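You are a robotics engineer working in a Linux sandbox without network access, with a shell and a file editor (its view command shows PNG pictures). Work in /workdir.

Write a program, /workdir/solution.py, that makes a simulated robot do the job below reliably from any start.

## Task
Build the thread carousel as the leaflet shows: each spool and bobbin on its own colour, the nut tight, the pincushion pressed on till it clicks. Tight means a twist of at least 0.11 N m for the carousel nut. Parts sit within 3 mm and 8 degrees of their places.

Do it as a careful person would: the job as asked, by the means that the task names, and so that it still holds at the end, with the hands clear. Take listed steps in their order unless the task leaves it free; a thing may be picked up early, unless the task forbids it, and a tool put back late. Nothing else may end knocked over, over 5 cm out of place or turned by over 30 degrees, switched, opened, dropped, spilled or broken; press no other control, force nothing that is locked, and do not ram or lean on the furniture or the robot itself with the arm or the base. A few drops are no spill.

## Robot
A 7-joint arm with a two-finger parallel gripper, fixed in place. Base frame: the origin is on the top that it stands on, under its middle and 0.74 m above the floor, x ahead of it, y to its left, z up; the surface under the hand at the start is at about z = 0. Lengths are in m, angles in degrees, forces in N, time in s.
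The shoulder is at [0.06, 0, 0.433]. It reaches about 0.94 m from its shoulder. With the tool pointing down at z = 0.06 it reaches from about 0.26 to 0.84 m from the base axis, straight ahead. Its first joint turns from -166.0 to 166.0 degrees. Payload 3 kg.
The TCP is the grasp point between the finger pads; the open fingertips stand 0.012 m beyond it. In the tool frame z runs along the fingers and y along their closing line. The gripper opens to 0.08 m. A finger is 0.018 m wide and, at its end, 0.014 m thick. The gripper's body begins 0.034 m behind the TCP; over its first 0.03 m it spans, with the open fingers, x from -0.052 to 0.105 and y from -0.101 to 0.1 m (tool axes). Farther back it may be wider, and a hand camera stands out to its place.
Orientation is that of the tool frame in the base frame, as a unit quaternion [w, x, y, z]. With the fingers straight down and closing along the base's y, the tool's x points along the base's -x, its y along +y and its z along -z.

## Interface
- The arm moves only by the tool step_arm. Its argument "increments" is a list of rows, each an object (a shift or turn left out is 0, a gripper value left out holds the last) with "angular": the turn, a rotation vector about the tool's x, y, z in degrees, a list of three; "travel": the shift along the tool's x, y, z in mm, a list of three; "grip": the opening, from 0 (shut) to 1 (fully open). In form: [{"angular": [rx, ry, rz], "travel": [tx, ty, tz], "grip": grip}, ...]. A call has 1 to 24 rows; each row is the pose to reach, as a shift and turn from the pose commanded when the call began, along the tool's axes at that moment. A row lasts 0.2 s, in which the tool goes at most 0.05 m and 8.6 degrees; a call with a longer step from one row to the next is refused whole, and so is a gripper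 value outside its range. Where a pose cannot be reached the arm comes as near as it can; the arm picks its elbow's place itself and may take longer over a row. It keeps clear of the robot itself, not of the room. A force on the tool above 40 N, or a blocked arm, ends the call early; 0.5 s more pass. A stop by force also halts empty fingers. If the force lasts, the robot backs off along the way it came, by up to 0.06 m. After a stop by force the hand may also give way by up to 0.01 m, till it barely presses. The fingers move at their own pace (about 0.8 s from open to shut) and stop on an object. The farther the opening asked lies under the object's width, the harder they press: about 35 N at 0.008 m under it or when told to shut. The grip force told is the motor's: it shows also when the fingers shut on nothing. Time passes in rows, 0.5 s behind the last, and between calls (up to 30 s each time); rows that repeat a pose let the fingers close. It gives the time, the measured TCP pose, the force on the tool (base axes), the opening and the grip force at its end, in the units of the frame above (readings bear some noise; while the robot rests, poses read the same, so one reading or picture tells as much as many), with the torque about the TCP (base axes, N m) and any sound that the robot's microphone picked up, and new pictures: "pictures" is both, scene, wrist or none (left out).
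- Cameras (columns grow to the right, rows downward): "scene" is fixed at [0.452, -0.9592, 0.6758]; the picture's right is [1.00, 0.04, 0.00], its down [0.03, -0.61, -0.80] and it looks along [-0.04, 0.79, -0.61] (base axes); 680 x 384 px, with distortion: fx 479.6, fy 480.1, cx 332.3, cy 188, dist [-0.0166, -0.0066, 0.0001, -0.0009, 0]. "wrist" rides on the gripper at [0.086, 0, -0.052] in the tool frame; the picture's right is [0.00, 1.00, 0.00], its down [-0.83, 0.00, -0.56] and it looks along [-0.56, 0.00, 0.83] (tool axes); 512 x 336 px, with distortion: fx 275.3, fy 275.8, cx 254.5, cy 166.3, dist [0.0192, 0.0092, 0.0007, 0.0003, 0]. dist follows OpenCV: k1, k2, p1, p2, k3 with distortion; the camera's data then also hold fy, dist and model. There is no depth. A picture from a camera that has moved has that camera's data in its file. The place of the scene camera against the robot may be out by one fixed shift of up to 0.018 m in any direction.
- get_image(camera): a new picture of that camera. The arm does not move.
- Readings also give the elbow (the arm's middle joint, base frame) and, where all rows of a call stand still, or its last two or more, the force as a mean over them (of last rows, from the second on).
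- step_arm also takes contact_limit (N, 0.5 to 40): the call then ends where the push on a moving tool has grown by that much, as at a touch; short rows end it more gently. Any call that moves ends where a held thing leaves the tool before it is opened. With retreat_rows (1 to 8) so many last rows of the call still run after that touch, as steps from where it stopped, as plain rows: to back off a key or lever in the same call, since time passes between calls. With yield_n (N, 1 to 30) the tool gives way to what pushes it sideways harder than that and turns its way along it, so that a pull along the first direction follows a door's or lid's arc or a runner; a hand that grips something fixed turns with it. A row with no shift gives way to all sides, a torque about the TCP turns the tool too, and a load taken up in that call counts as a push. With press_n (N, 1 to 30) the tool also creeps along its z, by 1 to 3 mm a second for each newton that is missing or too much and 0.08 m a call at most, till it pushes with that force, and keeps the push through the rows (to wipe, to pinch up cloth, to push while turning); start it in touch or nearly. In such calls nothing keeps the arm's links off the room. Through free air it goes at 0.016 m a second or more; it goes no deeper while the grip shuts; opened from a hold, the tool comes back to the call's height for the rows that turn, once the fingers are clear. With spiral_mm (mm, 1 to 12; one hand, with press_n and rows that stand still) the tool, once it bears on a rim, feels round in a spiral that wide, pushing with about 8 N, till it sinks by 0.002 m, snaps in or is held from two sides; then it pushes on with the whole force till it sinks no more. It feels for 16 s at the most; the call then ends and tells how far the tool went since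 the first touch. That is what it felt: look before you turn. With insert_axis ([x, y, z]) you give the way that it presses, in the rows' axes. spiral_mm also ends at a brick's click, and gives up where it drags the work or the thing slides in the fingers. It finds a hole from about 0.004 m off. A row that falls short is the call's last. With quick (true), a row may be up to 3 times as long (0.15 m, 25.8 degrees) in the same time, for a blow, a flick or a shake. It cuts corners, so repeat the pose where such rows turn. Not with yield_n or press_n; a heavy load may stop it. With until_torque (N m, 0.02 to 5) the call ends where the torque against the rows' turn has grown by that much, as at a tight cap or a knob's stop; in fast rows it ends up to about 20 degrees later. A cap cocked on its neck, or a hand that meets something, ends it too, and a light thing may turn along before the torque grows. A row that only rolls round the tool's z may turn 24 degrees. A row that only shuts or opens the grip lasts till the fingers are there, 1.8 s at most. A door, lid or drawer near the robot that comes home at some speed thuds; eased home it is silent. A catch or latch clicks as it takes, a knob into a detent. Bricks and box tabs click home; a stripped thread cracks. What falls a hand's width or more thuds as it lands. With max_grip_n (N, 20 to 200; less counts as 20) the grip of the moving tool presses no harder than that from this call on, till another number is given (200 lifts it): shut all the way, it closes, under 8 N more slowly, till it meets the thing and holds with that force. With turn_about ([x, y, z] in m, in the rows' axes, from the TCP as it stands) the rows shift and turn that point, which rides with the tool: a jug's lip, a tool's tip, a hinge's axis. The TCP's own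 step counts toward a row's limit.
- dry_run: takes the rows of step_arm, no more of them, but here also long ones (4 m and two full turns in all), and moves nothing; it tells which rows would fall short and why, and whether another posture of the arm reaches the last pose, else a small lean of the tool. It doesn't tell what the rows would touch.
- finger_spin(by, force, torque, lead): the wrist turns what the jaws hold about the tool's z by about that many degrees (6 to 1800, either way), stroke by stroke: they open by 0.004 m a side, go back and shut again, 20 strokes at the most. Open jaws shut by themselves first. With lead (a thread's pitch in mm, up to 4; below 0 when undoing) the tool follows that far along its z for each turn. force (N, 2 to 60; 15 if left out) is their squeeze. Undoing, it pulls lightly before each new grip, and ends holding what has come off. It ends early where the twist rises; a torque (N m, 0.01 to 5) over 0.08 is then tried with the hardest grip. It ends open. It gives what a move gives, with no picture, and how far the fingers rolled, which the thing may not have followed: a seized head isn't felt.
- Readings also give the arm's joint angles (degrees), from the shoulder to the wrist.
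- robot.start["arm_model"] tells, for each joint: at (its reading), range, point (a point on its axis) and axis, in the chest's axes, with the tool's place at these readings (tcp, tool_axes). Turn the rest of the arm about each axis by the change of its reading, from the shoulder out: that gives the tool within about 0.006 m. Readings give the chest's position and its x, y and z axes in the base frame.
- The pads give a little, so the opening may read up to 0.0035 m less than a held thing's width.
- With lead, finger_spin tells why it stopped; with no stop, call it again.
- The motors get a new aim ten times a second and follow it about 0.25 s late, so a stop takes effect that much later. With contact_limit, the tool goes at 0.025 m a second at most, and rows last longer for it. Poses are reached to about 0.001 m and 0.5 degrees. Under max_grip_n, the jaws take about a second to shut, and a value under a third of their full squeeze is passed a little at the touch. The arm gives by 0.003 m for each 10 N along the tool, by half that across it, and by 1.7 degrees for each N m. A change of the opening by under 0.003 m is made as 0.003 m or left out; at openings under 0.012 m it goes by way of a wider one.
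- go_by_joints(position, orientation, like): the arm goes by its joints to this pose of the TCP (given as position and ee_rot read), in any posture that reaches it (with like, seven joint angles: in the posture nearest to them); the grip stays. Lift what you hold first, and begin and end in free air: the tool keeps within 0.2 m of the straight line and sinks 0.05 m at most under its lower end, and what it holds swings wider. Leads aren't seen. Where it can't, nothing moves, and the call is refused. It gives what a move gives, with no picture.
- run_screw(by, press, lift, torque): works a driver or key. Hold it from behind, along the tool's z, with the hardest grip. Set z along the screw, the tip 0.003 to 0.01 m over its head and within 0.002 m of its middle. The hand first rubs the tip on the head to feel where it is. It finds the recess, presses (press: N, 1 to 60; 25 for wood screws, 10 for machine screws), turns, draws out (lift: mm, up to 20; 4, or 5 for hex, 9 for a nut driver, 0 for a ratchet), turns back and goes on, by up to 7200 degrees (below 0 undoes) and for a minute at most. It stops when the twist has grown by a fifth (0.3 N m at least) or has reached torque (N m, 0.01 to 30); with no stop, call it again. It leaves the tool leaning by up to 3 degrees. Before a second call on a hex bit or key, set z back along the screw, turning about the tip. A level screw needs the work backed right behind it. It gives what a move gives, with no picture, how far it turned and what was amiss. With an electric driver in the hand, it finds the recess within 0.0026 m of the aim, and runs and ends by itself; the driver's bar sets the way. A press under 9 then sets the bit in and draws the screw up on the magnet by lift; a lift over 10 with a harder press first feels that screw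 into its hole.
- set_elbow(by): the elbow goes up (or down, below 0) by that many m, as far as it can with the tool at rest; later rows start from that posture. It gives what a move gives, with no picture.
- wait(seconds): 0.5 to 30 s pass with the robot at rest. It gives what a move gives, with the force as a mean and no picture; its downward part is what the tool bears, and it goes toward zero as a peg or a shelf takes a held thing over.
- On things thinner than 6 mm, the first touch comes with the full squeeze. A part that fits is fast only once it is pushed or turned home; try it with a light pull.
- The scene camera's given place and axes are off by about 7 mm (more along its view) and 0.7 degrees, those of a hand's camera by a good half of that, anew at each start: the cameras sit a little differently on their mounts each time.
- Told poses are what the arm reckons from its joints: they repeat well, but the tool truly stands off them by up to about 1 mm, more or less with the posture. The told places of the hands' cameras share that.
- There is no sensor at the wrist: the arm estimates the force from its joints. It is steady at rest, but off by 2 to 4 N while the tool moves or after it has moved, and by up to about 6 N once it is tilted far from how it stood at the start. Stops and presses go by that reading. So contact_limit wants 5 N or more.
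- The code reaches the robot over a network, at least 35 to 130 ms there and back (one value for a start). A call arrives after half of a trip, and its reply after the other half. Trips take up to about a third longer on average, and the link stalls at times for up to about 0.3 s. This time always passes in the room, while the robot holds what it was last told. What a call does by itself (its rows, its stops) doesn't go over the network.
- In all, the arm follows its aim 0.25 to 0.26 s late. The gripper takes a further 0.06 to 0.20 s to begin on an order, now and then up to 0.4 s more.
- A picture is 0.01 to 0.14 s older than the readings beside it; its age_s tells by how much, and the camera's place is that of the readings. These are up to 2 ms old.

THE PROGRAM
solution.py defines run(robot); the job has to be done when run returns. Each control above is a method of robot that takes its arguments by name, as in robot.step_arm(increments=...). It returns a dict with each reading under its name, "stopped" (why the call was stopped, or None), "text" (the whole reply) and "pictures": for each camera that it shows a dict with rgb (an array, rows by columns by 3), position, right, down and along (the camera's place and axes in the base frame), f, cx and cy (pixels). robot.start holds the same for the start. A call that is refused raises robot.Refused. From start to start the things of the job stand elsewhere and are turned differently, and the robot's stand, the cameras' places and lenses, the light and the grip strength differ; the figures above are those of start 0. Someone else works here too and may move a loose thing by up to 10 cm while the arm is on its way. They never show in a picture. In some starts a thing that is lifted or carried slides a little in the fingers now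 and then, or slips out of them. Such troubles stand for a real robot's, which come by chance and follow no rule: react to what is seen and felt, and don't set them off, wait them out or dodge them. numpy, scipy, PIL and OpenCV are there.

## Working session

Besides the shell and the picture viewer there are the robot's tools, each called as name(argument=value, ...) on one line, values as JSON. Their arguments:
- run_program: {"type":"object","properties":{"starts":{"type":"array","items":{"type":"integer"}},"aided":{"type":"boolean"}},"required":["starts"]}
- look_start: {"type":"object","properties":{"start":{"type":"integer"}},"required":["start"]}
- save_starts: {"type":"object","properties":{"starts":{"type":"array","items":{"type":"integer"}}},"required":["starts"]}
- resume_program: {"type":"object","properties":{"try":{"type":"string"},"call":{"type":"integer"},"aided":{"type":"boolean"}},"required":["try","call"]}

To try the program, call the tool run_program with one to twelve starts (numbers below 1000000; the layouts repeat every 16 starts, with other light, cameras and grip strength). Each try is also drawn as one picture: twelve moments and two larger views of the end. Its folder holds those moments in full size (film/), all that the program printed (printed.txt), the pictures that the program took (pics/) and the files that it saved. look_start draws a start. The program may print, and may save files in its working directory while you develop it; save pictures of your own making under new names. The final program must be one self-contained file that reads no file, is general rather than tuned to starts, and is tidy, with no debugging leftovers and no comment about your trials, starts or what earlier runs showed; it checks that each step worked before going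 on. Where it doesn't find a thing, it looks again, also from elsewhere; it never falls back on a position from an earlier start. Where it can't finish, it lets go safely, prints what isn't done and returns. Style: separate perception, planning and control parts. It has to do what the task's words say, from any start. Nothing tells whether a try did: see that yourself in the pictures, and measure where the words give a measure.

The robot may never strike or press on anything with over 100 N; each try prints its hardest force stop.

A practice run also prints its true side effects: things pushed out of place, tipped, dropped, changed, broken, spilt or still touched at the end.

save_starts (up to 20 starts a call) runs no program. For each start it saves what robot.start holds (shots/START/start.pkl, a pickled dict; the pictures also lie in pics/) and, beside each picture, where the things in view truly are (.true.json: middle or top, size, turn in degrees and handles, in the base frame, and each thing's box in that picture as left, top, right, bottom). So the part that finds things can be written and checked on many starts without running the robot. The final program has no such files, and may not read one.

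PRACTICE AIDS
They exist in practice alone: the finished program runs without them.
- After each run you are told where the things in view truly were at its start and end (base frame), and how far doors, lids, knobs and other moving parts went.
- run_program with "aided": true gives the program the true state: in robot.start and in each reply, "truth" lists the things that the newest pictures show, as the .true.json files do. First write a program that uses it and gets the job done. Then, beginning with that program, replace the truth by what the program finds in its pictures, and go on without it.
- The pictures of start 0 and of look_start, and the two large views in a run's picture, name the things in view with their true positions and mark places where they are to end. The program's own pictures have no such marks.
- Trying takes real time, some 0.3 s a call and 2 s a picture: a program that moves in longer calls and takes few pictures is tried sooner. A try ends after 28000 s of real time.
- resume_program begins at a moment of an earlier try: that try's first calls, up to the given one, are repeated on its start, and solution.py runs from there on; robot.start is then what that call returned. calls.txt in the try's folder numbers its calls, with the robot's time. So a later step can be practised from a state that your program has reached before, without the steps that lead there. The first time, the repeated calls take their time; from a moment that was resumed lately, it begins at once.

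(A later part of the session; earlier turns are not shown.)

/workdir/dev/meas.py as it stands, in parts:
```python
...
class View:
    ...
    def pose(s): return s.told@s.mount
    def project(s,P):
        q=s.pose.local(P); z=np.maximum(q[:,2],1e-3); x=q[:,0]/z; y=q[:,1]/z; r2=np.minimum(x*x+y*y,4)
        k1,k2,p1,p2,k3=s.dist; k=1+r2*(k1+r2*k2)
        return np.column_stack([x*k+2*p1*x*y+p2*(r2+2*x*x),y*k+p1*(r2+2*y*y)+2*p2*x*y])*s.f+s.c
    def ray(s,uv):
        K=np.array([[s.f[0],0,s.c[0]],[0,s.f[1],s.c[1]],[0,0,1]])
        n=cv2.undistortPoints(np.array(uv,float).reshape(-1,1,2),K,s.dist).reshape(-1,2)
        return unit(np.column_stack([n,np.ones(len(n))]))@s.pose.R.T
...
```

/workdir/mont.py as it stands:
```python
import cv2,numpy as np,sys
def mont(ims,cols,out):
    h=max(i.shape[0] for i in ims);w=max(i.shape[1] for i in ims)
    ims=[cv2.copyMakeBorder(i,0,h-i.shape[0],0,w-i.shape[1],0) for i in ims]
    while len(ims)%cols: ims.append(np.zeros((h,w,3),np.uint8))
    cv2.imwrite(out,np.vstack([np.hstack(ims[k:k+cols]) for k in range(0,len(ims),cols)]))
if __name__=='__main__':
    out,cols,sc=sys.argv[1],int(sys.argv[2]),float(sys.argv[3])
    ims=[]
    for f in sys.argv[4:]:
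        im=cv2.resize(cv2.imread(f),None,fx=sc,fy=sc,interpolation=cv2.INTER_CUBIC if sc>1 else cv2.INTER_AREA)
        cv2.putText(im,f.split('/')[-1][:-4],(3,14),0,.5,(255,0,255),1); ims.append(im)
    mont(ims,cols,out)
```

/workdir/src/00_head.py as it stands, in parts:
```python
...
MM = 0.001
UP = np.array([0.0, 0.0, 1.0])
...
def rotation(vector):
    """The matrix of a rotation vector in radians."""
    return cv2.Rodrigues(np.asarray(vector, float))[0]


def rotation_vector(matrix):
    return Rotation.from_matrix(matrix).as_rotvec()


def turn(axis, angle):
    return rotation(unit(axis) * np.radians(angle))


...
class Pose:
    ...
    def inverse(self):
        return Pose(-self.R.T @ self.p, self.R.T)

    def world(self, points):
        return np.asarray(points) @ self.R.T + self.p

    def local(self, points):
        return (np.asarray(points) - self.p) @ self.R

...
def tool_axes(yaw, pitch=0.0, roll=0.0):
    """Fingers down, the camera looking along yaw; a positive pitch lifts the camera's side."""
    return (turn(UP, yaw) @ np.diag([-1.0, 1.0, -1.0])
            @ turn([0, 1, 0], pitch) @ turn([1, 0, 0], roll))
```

```bash
cd /workdir; sed -e "s/'stops so far': '[^']*',\? \?//" -e "s/{'stopped in.*//" runs/004_start14/printed.txt | tail -n +17 | cut -c1-260 | head -58
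```

```text
t 2.2 p [0.2904, 0.239, 0.2396] err [-0.6  0.  -0.4] None [27.6, -14.2, 21.7, 168.2, 11.9, 25.6, 37.8] F [-0.1, -1.4, 1.1] 0.046 0.0 {}
t 4.1 p [0.2914, 0.2392, 0.0713] err [0.4 0.2 0.3] None [48.1, 29.4, -9.7, 158.5, -33.5, -9.2, 72.8] F [-0.5, 0.2, 1.2] 0.046 0.0 {}
t 5.3 p [0.2912, 0.239, 0.0212] err [0.2 0.  0.2] None [53.1, 41.4, -12.3, 153.4, -29.6, -16.2, 72.4] F [0.1, 0.5, 2.8] 0.046 0.2 {}
t 6.4 p [0.2911, 0.239, 0.0213] err [0.1 0.  0.3] None [53.1, 41.4, -12.3, 153.5, -29.5, -16.2, 72.4] F [0.1, 0.6, 2.6] 0.046 0.1 {}
grip 0.0291 22.3 [-0.1, 0.7, 3.0] None {'mean force': [0.07, 0.47, 2.82]}
t 10.3 p [0.2918, 0.2389, 0.2397] err [ 0.8 -0.1 -0.3] None [19.9, -14.9, 30.5, 167.6, 17.4, 26.6, 33.8] F [0.4, -0.4, -1.0] 0.0291 21.5 {}
t 12.1 p [0.488, 0.2615, 0.2402] err [ 1.  -0.5  0.2] None [7.2, 11.5, 23.5, 137.4, -8.6, 32.0, 37.5] F [-0.5, 0.0, -0.1] 0.0291 22.0 {}
t 13.4 p [0.4862, 0.2626, 0.1851] err [-0.8  0.6  0.1] None [10.2, 19.7, 19.6, 136.6, -15.4, 25.8, 42.7] F [-0.9, 0.1, 2.6] 0.0291 22.2 {}
t 14.4 p [0.4866, 0.2618, 0.185] err [-0.4 -0.2  0. ] None [10.1, 19.7, 19.6, 136.5, -15.4, 25.9, 42.6] F [-0.9, 0.6, 1.7] 0.0291 21.6 {}
t 17.4 p [0.4872, 0.2624, 0.1349] err [ 0.2  0.4 -0.1] None [13.3, 27.5, 15.2, 134.8, -19.5, 19.6, 45.4] F [-1.3, 0.1, 1.0] 0.0291 22.6 {}
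grip 0.0422 0.1 [-1.3, 0.2, 1.5] None {'mean force': [-1.27, 0.19, 1.32], 'heard': 'thud'}
t 20.1 p [0.4864, 0.2619, 0.2402] err [-0.6 -0.1  0.2] None [7.8, 11.5, 23.0, 137.3, -8.7, 32.3, 37.8] F [0.7, 1.3, 1.6] 0.0422 0.1 {}
TRUTH [{'name': 'bearing ring', 'centre': [0.487, 0.262, 0.028], 'size': [0.03, 0.03, 0.008], 'yaw': -155.0, 'tilt': 0, 'foot_top_z': [0.024, 0.032]}]
t 22.0 p [0.6576, 0.327, 0.2399] err [ 0.6  0.  -0.1] None [13.4, 37.3, 17.8, 95.6, -14.3, 49.4, 37.2] F [-0.7, -0.4, 0.2] 0.0422 0.1 {}
t 23.6 p [0.6569, 0.3269, 0.1137] err [-0.1 -0.1 -0.3] None [14.9, 51.0, 15.4, 92.7, -19.0, 38.8, 39.8] F [-0.4, -1.0, 0.6] 0.0422 0.0 {}
t 25.7 p [0.6584, 0.3263, 0.0656] err [ 1.4 -0.7  1.6] None [16.2, 57.2, 13.8, 89.2, -19.7, 35.9, 39.9] F [-1.6, 1.1, -0.5] 0.0422 0.0 {}
t 27.4 p [0.6557, 0.3276, 0.0627] err [-1.3  0.6 -1.3] None [16.6, 57.4, 13.6, 89.0, -19.7, 36.2, 40.2] F [0.7, -1.0, 1.9] 0.0422 0.2 {}
grip 0.0259 22.7 [-0.1, -0.5, 3.8] None {'mean force': [0.13, -0.46, 2.05]}
t 31.1 p [0.6556, 0.3273, 0.2396] err [-1.4  0.3 -0.4] None [13.4, 37.1, 17.9, 95.9, -14.3, 49.3, 37.4] F [0.3, -0.6, -0.1] 0.0259 22.4 {}
t 33.1 p [0.4881, 0.2618, 0.2394] err [ 1.1 -0.2 -0.6] None [8.9, 11.6, 21.8, 137.3, -8.0, 32.0, 37.2] F [0.3, 0.4, 0.1] 0.0259 22.7 {}
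t 34.2 p [0.4867, 0.2623, 0.2254] err [-0.3  0.3  0.4] None [9.5, 13.6, 21.2, 137.2, -9.8, 30.6, 38.2] F [0.4, 0.5, 1.3] 0.0259 22.4 {}
t 35.2 p [0.4867, 0.2623, 0.225] err [-0.3  0.3  0. ] None [9.6, 13.6, 21.1, 137.2, -9.8, 30.6, 38.7] F [-0.2, -0.2, 0.4] 0.0259 22.4 {}
t 39.1 p [0.4863, 0.2623, 0.1558] err [-0.7  0.3 20.8] stopped in row 16: the force on the tool changed by as much as was asked; the commanded pose now lies on the row's line, as far along as the tool got [11.6, 24.2, 17.4, 135.9, -18.8, 21.8, 45.1] F [-1.6, 0
grip 0.0369 0.2 [-0.5, 0.1, 0.9] None {'mean force': [-0.97, 0.15, 0.62]}
t 42.0 p [0.4873, 0.2625, 0.24] err [0.3 0.5 0. ] None [7.0, 11.7, 23.9, 137.1, -8.9, 32.5, 38.0] F [-1.5, 0.0, 0.1] 0.0369 0.1 {}
TRUTH [{'name': 'large tier', 'centre': [0.487, 0.262, 0.063], 'size': [0.152, 0.152, 0.062], 'yaw': 0.0, 'tilt': 0, 'foot_top_z': [0.032, 0.094]}]
t 44.6 p [0.285, 0.1709, 0.2408] err [55.  23.9  0.8] None [-4.4, -33.7, 57.3, 173.6, 50.1, 37.5, -11.2] F [-0.6, 0.7, 1.0] 0.0458 0.2 {'out of reach, approached as far as the arm can': "row 7 (row 7: the arm would meet the robot's body; short by 0.025 m and 2
t 45.5 p [0.2835, 0.1707, 0.2351] err [ 53.5  23.7 164.1] None [-6.0, -33.0, 59.9, 173.6, 52.2, 36.7, -12.8] F [-0.9, 1.0, 2.4] 0.0458 0.0 {'out of reach, approached as far as the arm can': "row 1 (row 1: the arm would meet the robot's body; short by 0.03 m an
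t 46.3 p [0.2829, 0.17, 0.234] err [ 52.9  23.  213. ] None [-5.9, -32.8, 59.9, 173.8, 52.4, 36.4, -12.9] F [-0.8, 1.0, 2.0] 0.0458 0.1 {'out of reach, approached as far as the arm can': "row 1 (row 1: the arm would meet the robot's body; short by 0.035 m and 
t 47.2 p [0.2826, 0.1701, 0.2321] err [ 52.6  23.1 211.1] None [-6.9, -32.7, 61.2, 173.7, 53.4, 36.2, -13.6] F [-1.5, -0.4, 2.4] 0.0458 0.0 {'out of reach, approached as far as the arm can': "row 1 (row 1: the arm would meet the robot's body; short by 0.035 m 
grip 0.0 14.0 [-1.5, -0.4, 2.3] None {'mean force': [-1.49, -0.38, 2.41]}
t 50.4 p [0.2826, 0.17, 0.232] err [52.6 23.  -8. ] None [-6.9, -32.7, 61.2, 173.7, 53.4, 36.2, -13.6] F [-1.4, -0.4, 2.6] 0.0 13.2 {'out of reach, approached as far as the arm can': "row 1 (row 1: the arm would meet the robot's body; short by 0.029 m and 2.0 
t 52.4 p [0.4871, 0.2617, 0.2402] err [ 0.1 -0.3  0.2] None [-81.7, -26.3, 115.2, 134.9, 38.7, 40.3, 4.6] F [-1.1, -0.5, 1.3] 0.0 13.3 {}
t 53.7 p [0.4872, 0.2621, 0.1848] err [ 0.2  0.1 -0.2] None [-90.4, -32.9, 126.3, 133.7, 48.8, 35.3, -1.9] F [-0.4, -0.6, 2.0] 0.0 13.9 {}
t 54.7 p [0.4871, 0.2622, 0.1849] err [ 0.1  0.2 -0.1] None [-90.4, -32.9, 126.3, 133.7, 48.8, 35.3, -1.9] F [-0.4, -0.6, 2.0] 0.0 13.4 {}
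t 56.1 p [0.4869, 0.2614, 0.1743] err [-0.1 -0.6 39.3] stopped in row 4: the force on the tool changed by as much as was asked; the commanded pose now lies on the row's line, as far along as the tool got [-92.2, -34.1, 128.3, 133.2, 50.8, 35.1, -4.0] F [-0.4, 
grip 0.0422 0.1 [-0.5, -0.2, 1.6] None {'mean force': [-0.38, -0.35, 1.84]}
t 58.8 p [0.487, 0.2626, 0.2393] err [ 0.   0.6 -0.7] None [-80.8, -27.4, 114.5, 134.7, 39.6, 40.5, 4.2] F [-0.1, -1.2, -0.2] 0.0422 0.1 {}
TRUTH [{'name': 'bearing ring', 'centre': [0.23, 0.147, 0.012], 'size': [0.03, 0.03, 0.008], 'yaw': -25.0, 'tilt': 0, 'foot_top_z': [0.008, 0.016]}]
t 60.6 p [0.3816, 0.3671, 0.2406] err [-0.4  0.1  0.6] None [-61.2, -24.8, 112.6, 137.7, 38.6, 38.5, 21.4] F [0.2, -1.2, 0.0] 0.0422 0.2 {}
t 62.3 p [0.3822, 0.3667, 0.09] err [ 0.2 -0.3  0. ] None [-84.6, -43.6, 141.6, 129.8, 63.9, 28.7, 4.8] F [-0.1, -1.6, 2.5] 0.0422 0.1 {}
t 63.6 p [0.3828, 0.3655, 0.0417] err [ 0.8 -1.5  1.7] stopped in row 3: the force on the tool passed its limit at 40 N (the readings are from after the stop); the commanded pose is now the measured one [-88.9, -50.5, 146.9, 125.2, 70.4, 26.7, 0.4] F [-0.1, -0
t 64.6 p [0.3818, 0.3675, 0.0417] err [-0.2  0.5  1.7] None [-87.5, -51.2, 145.7, 125.0, 71.8, 27.7, -0.6] F [-0.8, -2.3, 7.8] 0.042 0.0 {}
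grip 0.0256 22.6 [0.8, 0.6, 0.2] None {'mean force': [0.14, -0.52, 2.34], }
t 68.5 p [0.3812, 0.3673, 0.2398] err [-0.8  0.3 -0.2] None [-59.4, -27.1, 111.0, 137.4, 41.1, 39.8, 20.4] F [-0.3, 0.3, -1.9] 0.0256 22.8 {}
t 70.2 p [0.4872, 0.2621, 0.2403] err [0.2 0.1 0.3] None [-80.1, -27.8, 113.7, 134.9, 40.7, 40.6, 3.2] F [-0.9, 0.3, 0.5] 0.0256 22.5 {}
t 71.2 p [0.4869, 0.2616, 0.204] err [-0.1 -0.4 -1. ] None [-86.6, -31.6, 121.5, 134.1, 47.1, 38.1, -1.1] F [-1.4, 0.1, 1.6] 0.0256 23.0 {}
t 72.2 p [0.4876, 0.2624, 0.2061] err [0.6 0.4 1.1] None [-86.0, -31.7, 121.0, 134.0, 46.6, 38.0, -0.6] F [-1.2, -0.7, 0.9] 0.0256 23.0 {}
t 76.0 p [0.4864, 0.2623, 0.1348] err [-0.6  0.3 -0.2] None [-95.3, -40.3, 133.1, 130.8, 58.5, 33.5, -8.2] F [-1.5, 0.6, 1.2] 0.0256 22.2 {}
grip 0.0366 0.0 [-1.7, 0.6, 1.9] None {'mean force': [-1.41, 0.56, 1.76], }
t 78.8 p [0.488, 0.2619, 0.2398] err [ 1.  -0.1 -0.2] None [-80.6, -28.2, 113.9, 134.4, 41.0, 41.5, 2.9] F [-0.8, -1.3, 0.0] 0.0366 0.0 {}
TRUTH [{'name': 'small tier', 'centre': [0.487, 0.262, 0.112], 'size': [0.104, 0.104, 0.036], 'yaw': 0.0, 'tilt': 0, 'foot_top_z': [0.094, 0.13]}]
t 80.4 p [0.501, 0.3821, 0.2397] err [-1.   0.1 -0.3] None [-84.6, -37.9, 122.9, 117.5, 43.0, 48.5, 13.2] F [-0.3, -0.2, 1.2] 0.0716 0.0 {}
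t 82.3 p [0.5025, 0.3822, 0.0773] err [0.5 0.2 5.3] None [-97.1, -55.7, 139.5, 109.9, 57.2, 38.8, 6.4] F [-3.6, -2.1, 16.4] 0.0716 0.0 {}
t 83.2 p [0.5038, 0.3818, 0.0751] err [ 1.8 -0.2 53.1] stopped in row 2: the force on the tool passed its limit at 40 N (the readings are from after the stop); the commanded pose is now the measured one [-96.4, -57.0, 138.5, 108.9, 55.7, 40.2, 8.5] F [-0.5, 0.
t 84.2 p [0.5065, 0.381, 0.0728] err [ 4.5 -1.  50.8] stopped in row 2: the force on the tool passed its limit at 40 N (the readings are from after the stop); the commanded pose is now the measured one [-95.8, -58.2, 137.8, 108.1, 55.0, 40.6, 10.2] F [0.3, -0.
grip 0.0 13.4 [-0.3, -0.2, 1.2] None {'mean force': [-0.09, -0.04, 2.62], }
t 89.5 p [0.5023, 0.3826, 0.2403] err [0.3 0.6 0.3] None [-84.0, -38.8, 122.0, 117.1, 44.0, 49.2, 12.5] F [0.7, -0.2, 0.2] 0.0 13.6 {}
```

View /workdir/runs/004_start14/film.png

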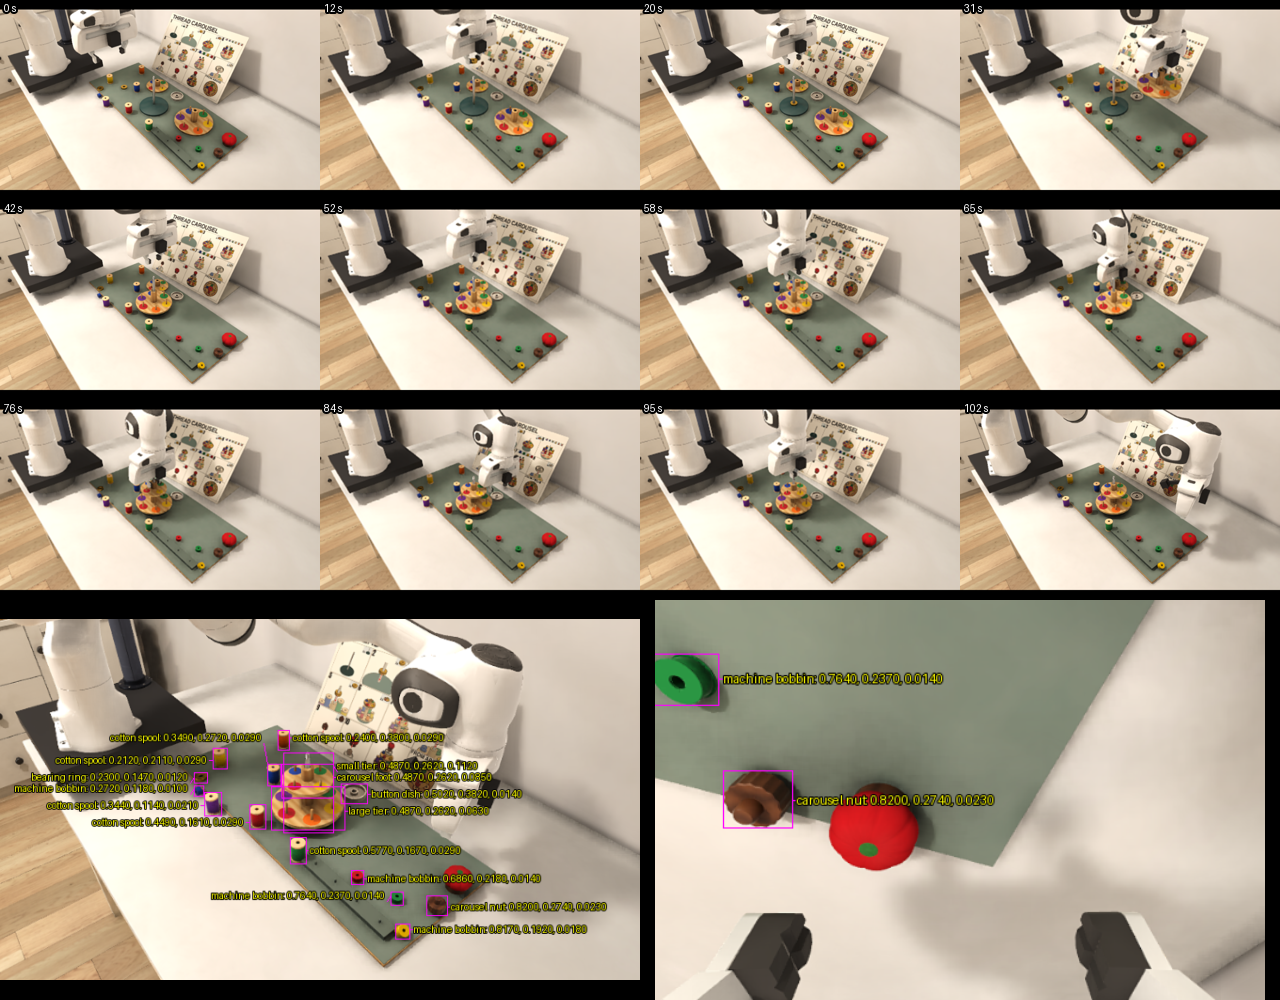

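```bash
cd /workdir
cd dev; cat > m4.py <<'EOF'
from meas import *
from scipy.optimize import least_squares
import pickle
out={}
for s in range(16):
    mount=Pose(np.zeros(3)); v=View(f'/workdir/shots/{s}/pics/000_scene.png',mount)
    T=[t for t in json.load(open(f'/workdir/shots/{s}/pics/000_scene.true.json'))['things'] if t['size'][0]<.06]
    P=np.array([t['centre'] for t in T]); B=np.array([t['box'] for t in T],float); uv=(B[:,:2]+B[:,2:])/2-.5
    def f(x):
        mount.p=x[:3];mount.R=rotation(x[3:]); return np.r_[(v.project(P)-uv).ravel(),x[:3]/.015,x[3:]/.02]
    r=least_squares(f,np.zeros(6),loss='soft_l1'); f(r.x)
    x=v.rgb.astype(float)+1; m=((x[...,1]/x[...,0]>.93)&(x.max(2)<170)&(x[...,1]>1.03*x[...,2])&(x[...,1]>45)).astype(np.uint8)
    m=cv2.morphologyEx(m,cv2.MORPH_OPEN,np.ones((5,5))); n,l,st,_=cv2.connectedComponentsWithStats(m); k=1+st[1:,4].argmax()
    yy,xx=np.nonzero(l==k); r=v.ray(np.c_[xx,yy]); G=v.pose.p+r*((.008-v.pose.p[2])/r[:,2:]); rect=cv2.minAreaRect((G[:,:2]*1000).astype(np.float32))
    (cx,cy),(w,h),a=rect
    if w<h: w,h,a=h,w,a-90
    if s==11: a=a%180-180
    print(s,np.round([cx,cy,w,h,a],1),np.round(mount.p*1e3),np.round(np.degrees(rotation_vector(mount.R)),2))
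    out[s]=(mount.p,mount.R,cx/1e3,cy/1e3,a)
pickle.dump(out,open('scene.pkl','wb'))
mount=Pose(*pickle.load(open('mount0.pkl','rb')))
def tri(obs):
    A=np.zeros((3,3));b=np.zeros(3)
    for v,uv in obs:
        d=v.ray([uv])[0];M=np.eye(3)-np.outer(d,d);A+=M;b+=M@v.pose.p
    return np.linalg.solve(A,b)
def onz(v,uv,z):
    r=v.ray([uv])[0]; return v.pose.p+r*(z-v.pose.p[2])/r[2]
W=lambda r,n:View(f'/workdir/runs/{r}_start0/pics/{n:03d}_wrist.png',mount)
sc=View('/workdir/shots/0/pics/000_scene.png',Pose(*out[0][:2])); M=Pose(np.array([*out[0][2:4],0]),turn(UP,-45))
w1=W('002',1); un=lambda x,y:(511-(x/2.5-.3),335-(y/2.5-.3)); us=lambda x,y:(350+x/5-.4,10+y/5-.4)
print('leaflet TR',M.local(tri([(w1,un(903,9)),(sc,us(1042,329))])))
print('BR',M.local(tri([(w1,un(889,556)),(sc,us(700,995))])))
print('BL',M.local(tri([(w1,un(156,671)),(sc,us(30,625))])))
print('TL',M.local(tri([(W('003',23),(282,288)),(sc,us(254,70))])))
print('stand',M.local(onz(sc,us(940,822),0)))
v=W('002',7); print('rack',[np.round(M.local(onz(v,p,.018)),3) for p in [(10,37),(62,42)]],[np.round(M.local(onz(v,p,.018)),3) for p in [(40,83),(66,152),(84,204)]])
v=W('002',9); print([np.round(M.local(onz(v,p,.018)),3) for p in [(90,140),(147,143),(110,103)]],'matcorner',M.local(onz(v,(63,168),.008)))
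v=W('002',17); print('matcorner',M.local(onz(v,(421,67),.008))); v=W('003',27); print(M.local(onz(v,(197,237),.008)))
EOF
python3 m4.py
```

```text
0 [ 484.7 -177.1  699.1  304.9  -44.8] [10.  5. -0.] [-0.29 -0.77  0.14]
1 [559.1 180.9 694.7 296.2   1.5] [ 2.  1. -6.] [ 0.03 -0.02  0.27]
2 [ 482.6 -164.2  701.1  299.   -44.9] [2. 0. 5.] [-0.34  0.12 -0.57]
3 [ 491.2 -229.1  698.7  321.4  -45. ] [ 5.  5. -8.] [-0.01 -0.01 -0.49]
4 [ 437.  -275.7  706.1  330.4  -45.7] [ 6. -3. 14.] [-0.28  0.09 -0.51]
5 [ 5.090e+02  2.232e+02  6.958e+02  2.929e+02 -1.000e-01] [-9. -6.  5.] [-0.58 -0.2   0.37]
6 [ 4.595e+02  3.005e+02  7.082e+02  3.797e+02 -5.000e-01] [ 3.  0. -7.] [-0.46  0.15 -0.29]
7 [ 4.361e+02  2.835e+02  7.495e+02  3.260e+02 -3.000e-01] [ 6. -2.  4.] [-0.43  0.03  0.23]
8 [535.  274.8 729.  300.8  -0.8] [-6. -6. -2.] [ 0.47  0.01 -0.14]
9 [481.2 130.4 695.8 295.9   1.9] [ 5. 10. -3.] [-0.4  -0.26 -0.7 ]
10 [4.573e+02 2.747e+02 7.020e+02 3.015e+02 1.000e-01] [-9. -7.  5.] [ 1.    0.   -0.19]
11 [259.7 338.4 700.7 324.4 -89.8] [14. -8.  3.] [0.87 1.24 0.41]
12 [4.718e+02 2.801e+02 7.266e+02 3.136e+02 1.000e-01] [13. -3. 14.] [-0.09  0.41 -0.01]
13 [ 5.098e+02  2.085e+02  6.963e+02  3.277e+02 -1.000e-01] [ 7. -3.  2.] [0.11 0.53 0.12]
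14 [ 4.848e+02  2.854e+02  7.013e+02  3.030e+02 -2.000e-01] [6. 7. 2.] [ 0.05  0.13 -0.37]
15 [4.542e+02 2.608e+02 7.088e+02 3.334e+02 2.000e-01] [5. 3. 9.] [-0.4   0.21  0.04]
leaflet TR [0.17732763 0.34893281 0.26685944]
BR [0.17502316 0.20059897 0.00742708]
BL [-2.47221274e-01  2.08873440e-01  4.81646055e-05]
TL [-0.23998374  0.34648808  0.26899384]
stand [0.17576724 0.40236046 0.        ]
rack [array([ 0.104, -0.113,  0.018]), array([ 0.104, -0.082,  0.018])] [array([ 0.132, -0.106,  0.018]), array([ 0.188, -0.105,  0.018]), array([ 0.244, -0.105,  0.018])]
[array([ 0.32 , -0.119,  0.018]), array([ 0.319, -0.088,  0.018]), array([ 0.297, -0.103,  0.018])] matcorner [ 0.34841991 -0.1476472   0.008     ]
matcorner [-0.34874896  0.15047068  0.008     ]
[0.35203406 0.15065691 0.008     ]
```

```bash
cd /workdir/dev; cat > m5.py <<'EOF'
from meas import *
import pickle
out=pickle.load(open('scene.pkl','rb'))
C={0:(.4855,-.177,-45),1:(.559,.181,1.5),2:(.483,-.166,-45),3:(.485,-.238,-45),4:(.449,-.269,-46),5:(.51,.223,0),6:(.46,.273,0),7:(.46,.273,0),8:(.525,.272,-1),9:(.481,.13,2),10:(.46,.273,0),11:(.25,.338,-90),12:(.46,.273,0),13:(.51,.223,0),14:(.486,.283,0),15:(.454,.275,0)}
ims=[]
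for s in [0,1,3,4,7,9,11,13,15]:
    v=View(f'/workdir/shots/{s}/pics/000_scene.png',Pose(*out[s][:2])); M=Pose(np.array([*C[s][:2],0]),turn(UP,C[s][2]))
    im=cv2.resize(v.rgb[...,::-1],None,fx=1.25,fy=1.25,interpolation=cv2.INTER_CUBIC)
    def poly(P): cv2.polylines(im,[np.int32(((v.project(np.array(P))+.5)*1.25-.5)*16)],True,(255,0,255),1,cv2.LINE_AA,4)
    poly(M.world([[-.35,-.15,.008],[.35,-.15,.008],[.35,.15,.008],[-.35,.15,.008]]))
    poly(M.world([[-.244,.203,.002],[.176,.203,.002],[.176,.348,.268],[-.244,.348,.268]]))
    poly(M.world([[.10,-.12,.018],[.32,-.12,.018],[.32,-.088,.018],[.10,-.088,.018]]))
    poly([[-.13,-.15,.1],[.2,-.15,.1],[.2,.15,.1],[-.13,.15,.1]])
    ims.append(im[:,:720] if s==11 else im[:,50:770])
mont(ims,3,'/workdir/v/a.png')
EOF
python3 m5.py
```

```text
(no output)
```

View /workdir/v/a.png

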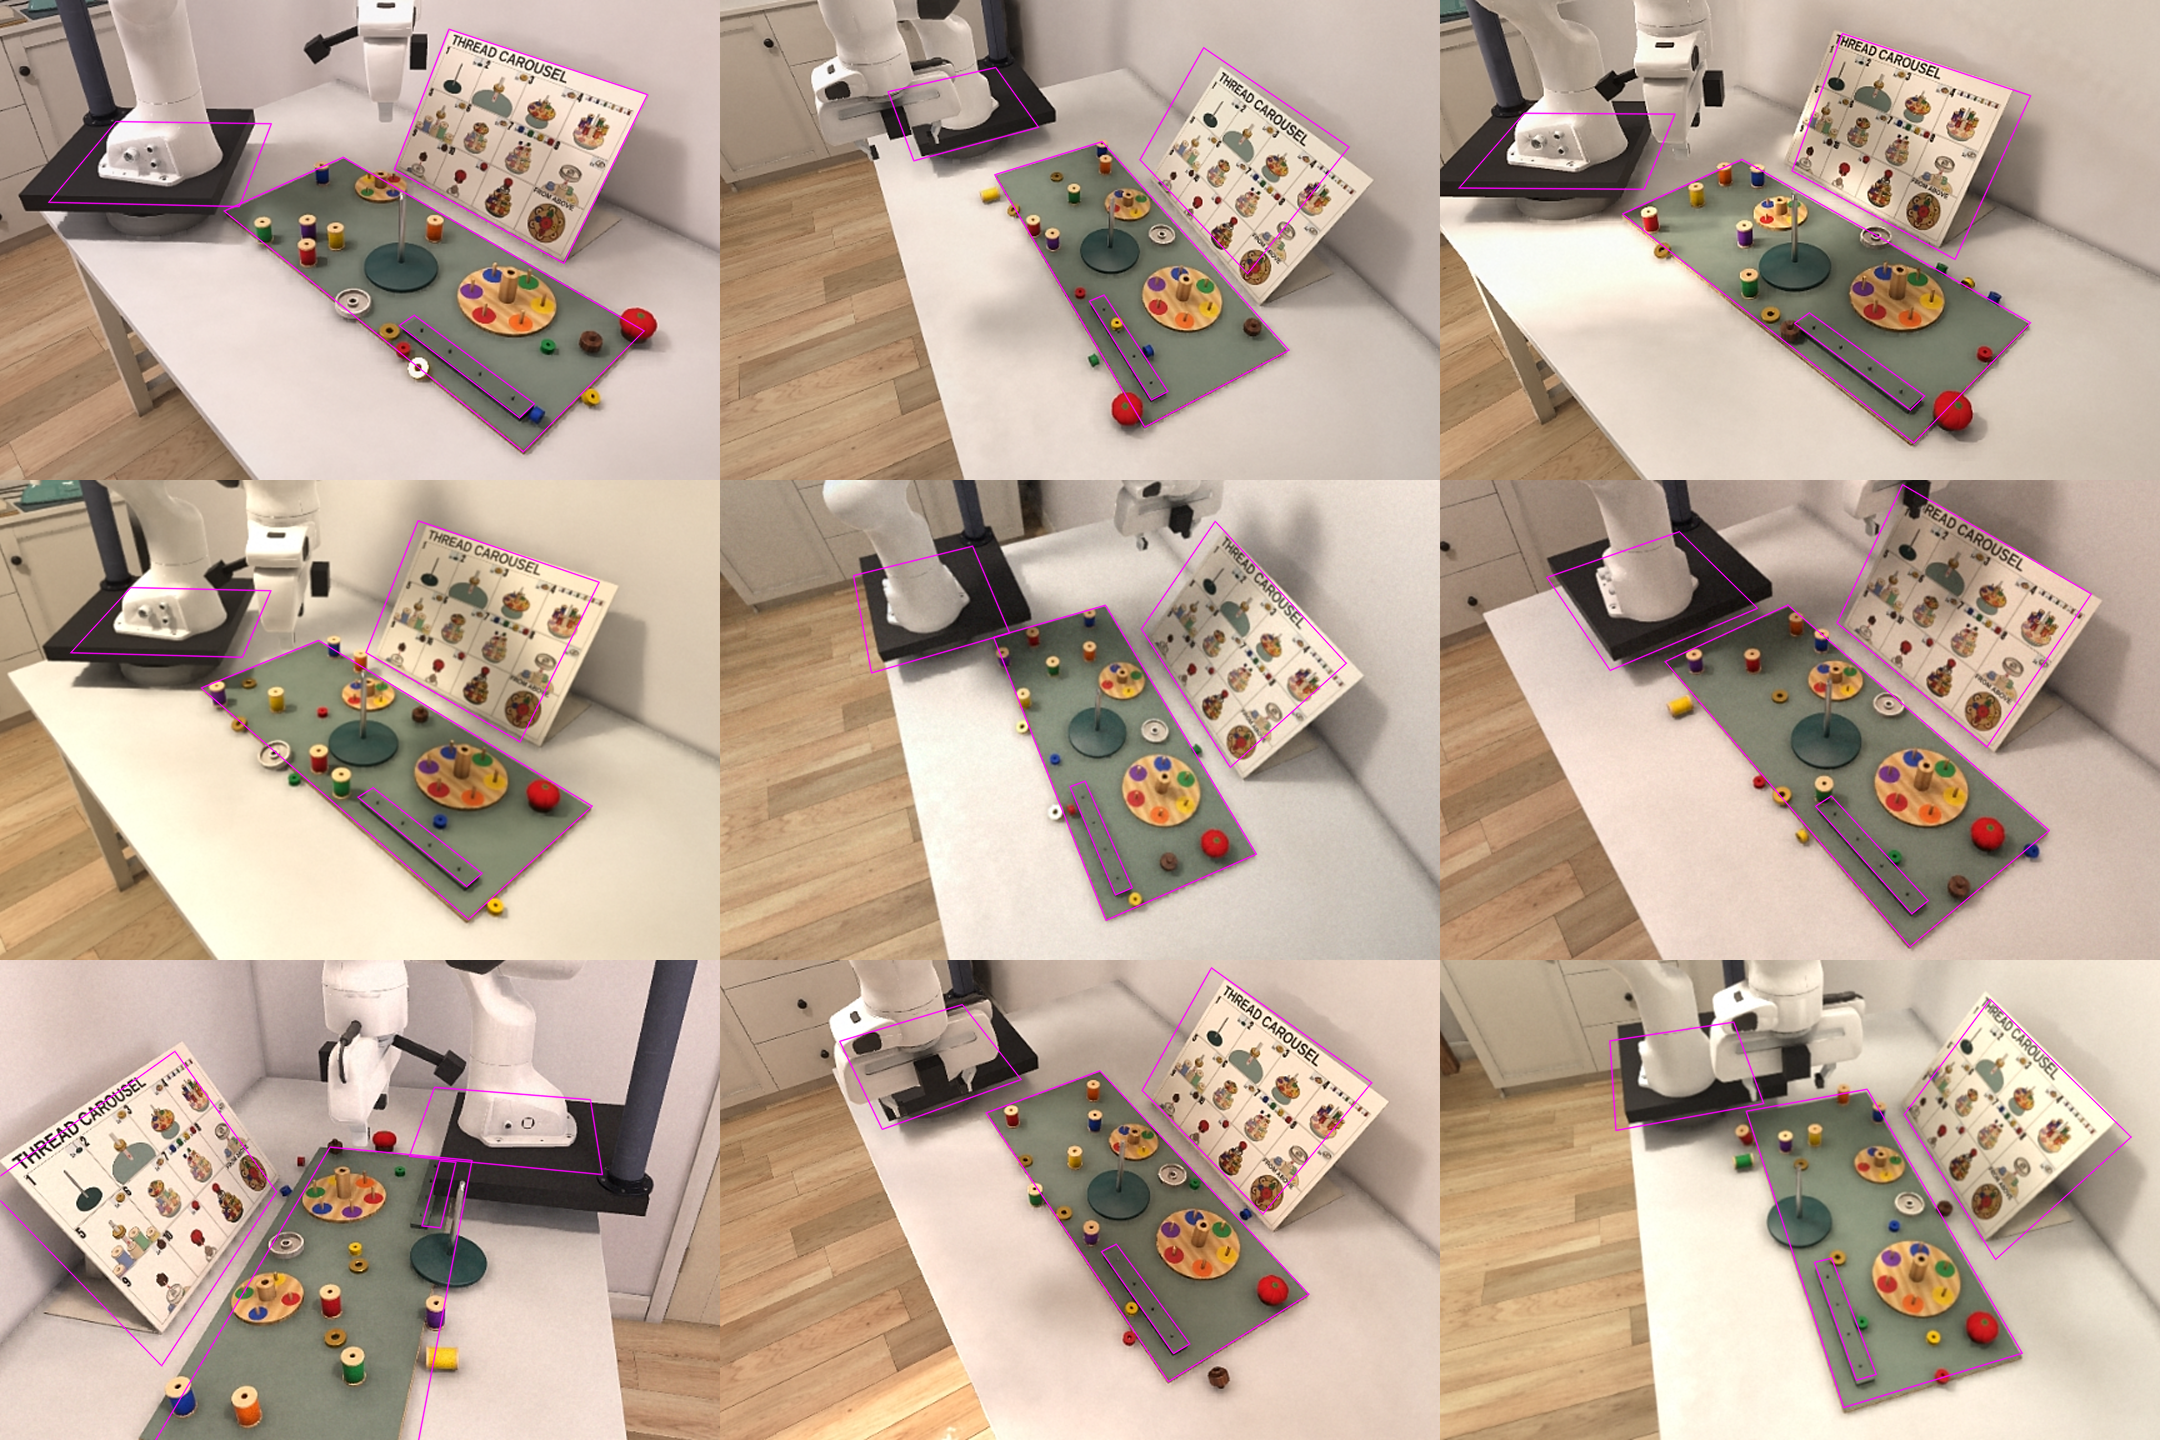

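```bash
cd /workdir/dev; cat > m6.py <<'EOF'
from meas import *
import pickle,itertools
out=pickle.load(open('scene.pkl','rb'))
def onz(v,uv,z):
    r=v.ray([uv])[0]; return (v.pose.p+r*(z-v.pose.p[2])/r[2]).round(3)
S=lambda s:View(f'/workdir/shots/{s}/pics/000_scene.png',Pose(*out[s][:2]))
print([onz(S(0),p,.1) for p in [(57,156),(207,160),(243,88)]],[onz(S(7),p,.1) for p in [(165,129),(288,96)]],[onz(S(11),p,.1) for p in [(348,157),(518,187)]])
HAND=np.array([[-26,26,-102,102,-50,-34],[-32,32,-104,104,-105,-50],[-52,-28,-20,20,-88,-46],[70,112,-16,16,-85,-40],[28,80,-7,7,-102,-62],[-36,36,-104,-30,-150,-105],[-15,15,40,104,-125,-105]])*MM
def fingers(w):
    F=np.array([[-9,9,0,14.5,-9,12],[-10.5,10.5,3,21,-22,-9],[-10.5,10.5,0,27,-36,-22]])*MM; F[:,2:4]+=w/2
    G=F.copy(); G[:,2:4]=-F[:,[3,2]]; return np.vstack([F,G])
def boxes(im,v,T,B,s):
    for b in B:
        C=np.array(list(itertools.product(b[:2],b[2:4],b[4:]))); uv=(v.project(T.world(C))+.5)*s-.5
        for i in range(8):
            for k in (1,2,4):
                if i<i^k: cv2.line(im,tuple(np.int32(uv[i])),tuple(np.int32(uv[i^k])),(255,0,255),1)
ims=[]
for n,(yaw,pit,w) in {34:(0,0,.08),35:(90,0,.08),38:(-90,-35,.0237)}.items():
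    v=View(f'/workdir/runs/003_start0/pics/{n:03d}_scene.png',Pose(*out[0][:2])); im=cv2.resize(v.rgb[...,::-1],None,fx=2,fy=2)
    boxes(im,v,Pose(np.array([.45,-.62,.33]),tool_axes(yaw,pit)),np.vstack([HAND,fingers(w)]),2); ims.append(im[150:640,420:940])
mount=Pose(*pickle.load(open('mount0.pkl','rb')))
CAM=Pose(np.array([.0866,-.0007,-.0523]),np.array([[0,-.8264,-.5631],[1,0,0],[0,-.5631,.8264]]))
for n,w in [(31,.08),(38,.0237),(39,0)]:
    v=View(f'/workdir/runs/003_start0/pics/{n:03d}_wrist.png',mount); im=cv2.resize(v.rgb[...,::-1],None,fx=2,fy=2)
    boxes(im,v,v.told@CAM.inverse(),fingers(w),2); ims.append(im[420:,:520] if n==31 else im[420:,250:770])
mont(ims[:3],3,'/workdir/v/a.png');mont(ims[3:],3,'/workdir/v/b.png')
cv2.imwrite('/workdir/v/a.png',np.vstack([cv2.imread('/workdir/v/a.png'),cv2.imread('/workdir/v/b.png')]))
for s in range(16):
    d=pickle.load(open(f'/workdir/shots/{s}/start.pkl','rb')); q=d['ee_rot']; T=Pose(np.array(d['position']),Rotation.from_quat(q[1:]+q[:1]).as_matrix())
    c=T.inverse()@View(f'/workdir/shots/{s}/pics/000_wrist.png',mount).told; w=d['pictures']['wrist']
    if s<6: print(np.round(c.p*1e3,1),np.round(c.R[:,2],3),w['f'],w['rgb'].shape,w['dist'],d['pictures']['scene']['rgb'].shape)
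EOF
python3 m6.py
```

```text
[array([-0.188, -0.131,  0.1  ]), array([ 0.145, -0.134,  0.1  ]), array([0.152, 0.21 , 0.1  ])] [array([ 0.115, -0.127,  0.1  ]), array([0.119, 0.225, 0.1  ])] [array([0.155, 0.143, 0.1  ]), array([-0.198,  0.198,  0.1  ])]
[ 86.6  -0.7 -52.3] [-0.563 -0.     0.826] 275.3 (336, 512, 3) [0.0192 0.0092 0.0007 0.0003 0.    ] (384, 680, 3)
[ 86.7  -0.6 -52.4] [-0.562  0.001  0.827] 275.3 (336, 512, 3) [0.0192 0.0092 0.0007 0.0003 0.    ] (384, 680, 3)
[ 86.8   0.3 -52. ] [-0.563 -0.001  0.826] 275.3 (336, 512, 3) [0.0192 0.0092 0.0007 0.0003 0.    ] (384, 680, 3)
[ 87.1  -0.3 -51.9] [-0.561 -0.001  0.827] 275.3 (336, 512, 3) [0.0192 0.0092 0.0007 0.0003 0.    ] (384, 680, 3)
[ 85.7  -0.2 -52.2] [-0.563 -0.     0.827] 275.3 (336, 512, 3) [0.0192 0.0092 0.0007 0.0003 0.    ] (384, 680, 3)
[ 86.3   0.5 -52. ] [-0.563  0.     0.826] 275.3 (336, 512, 3) [0.0192 0.0092 0.0007 0.0003 0.    ] (384, 680, 3)
```

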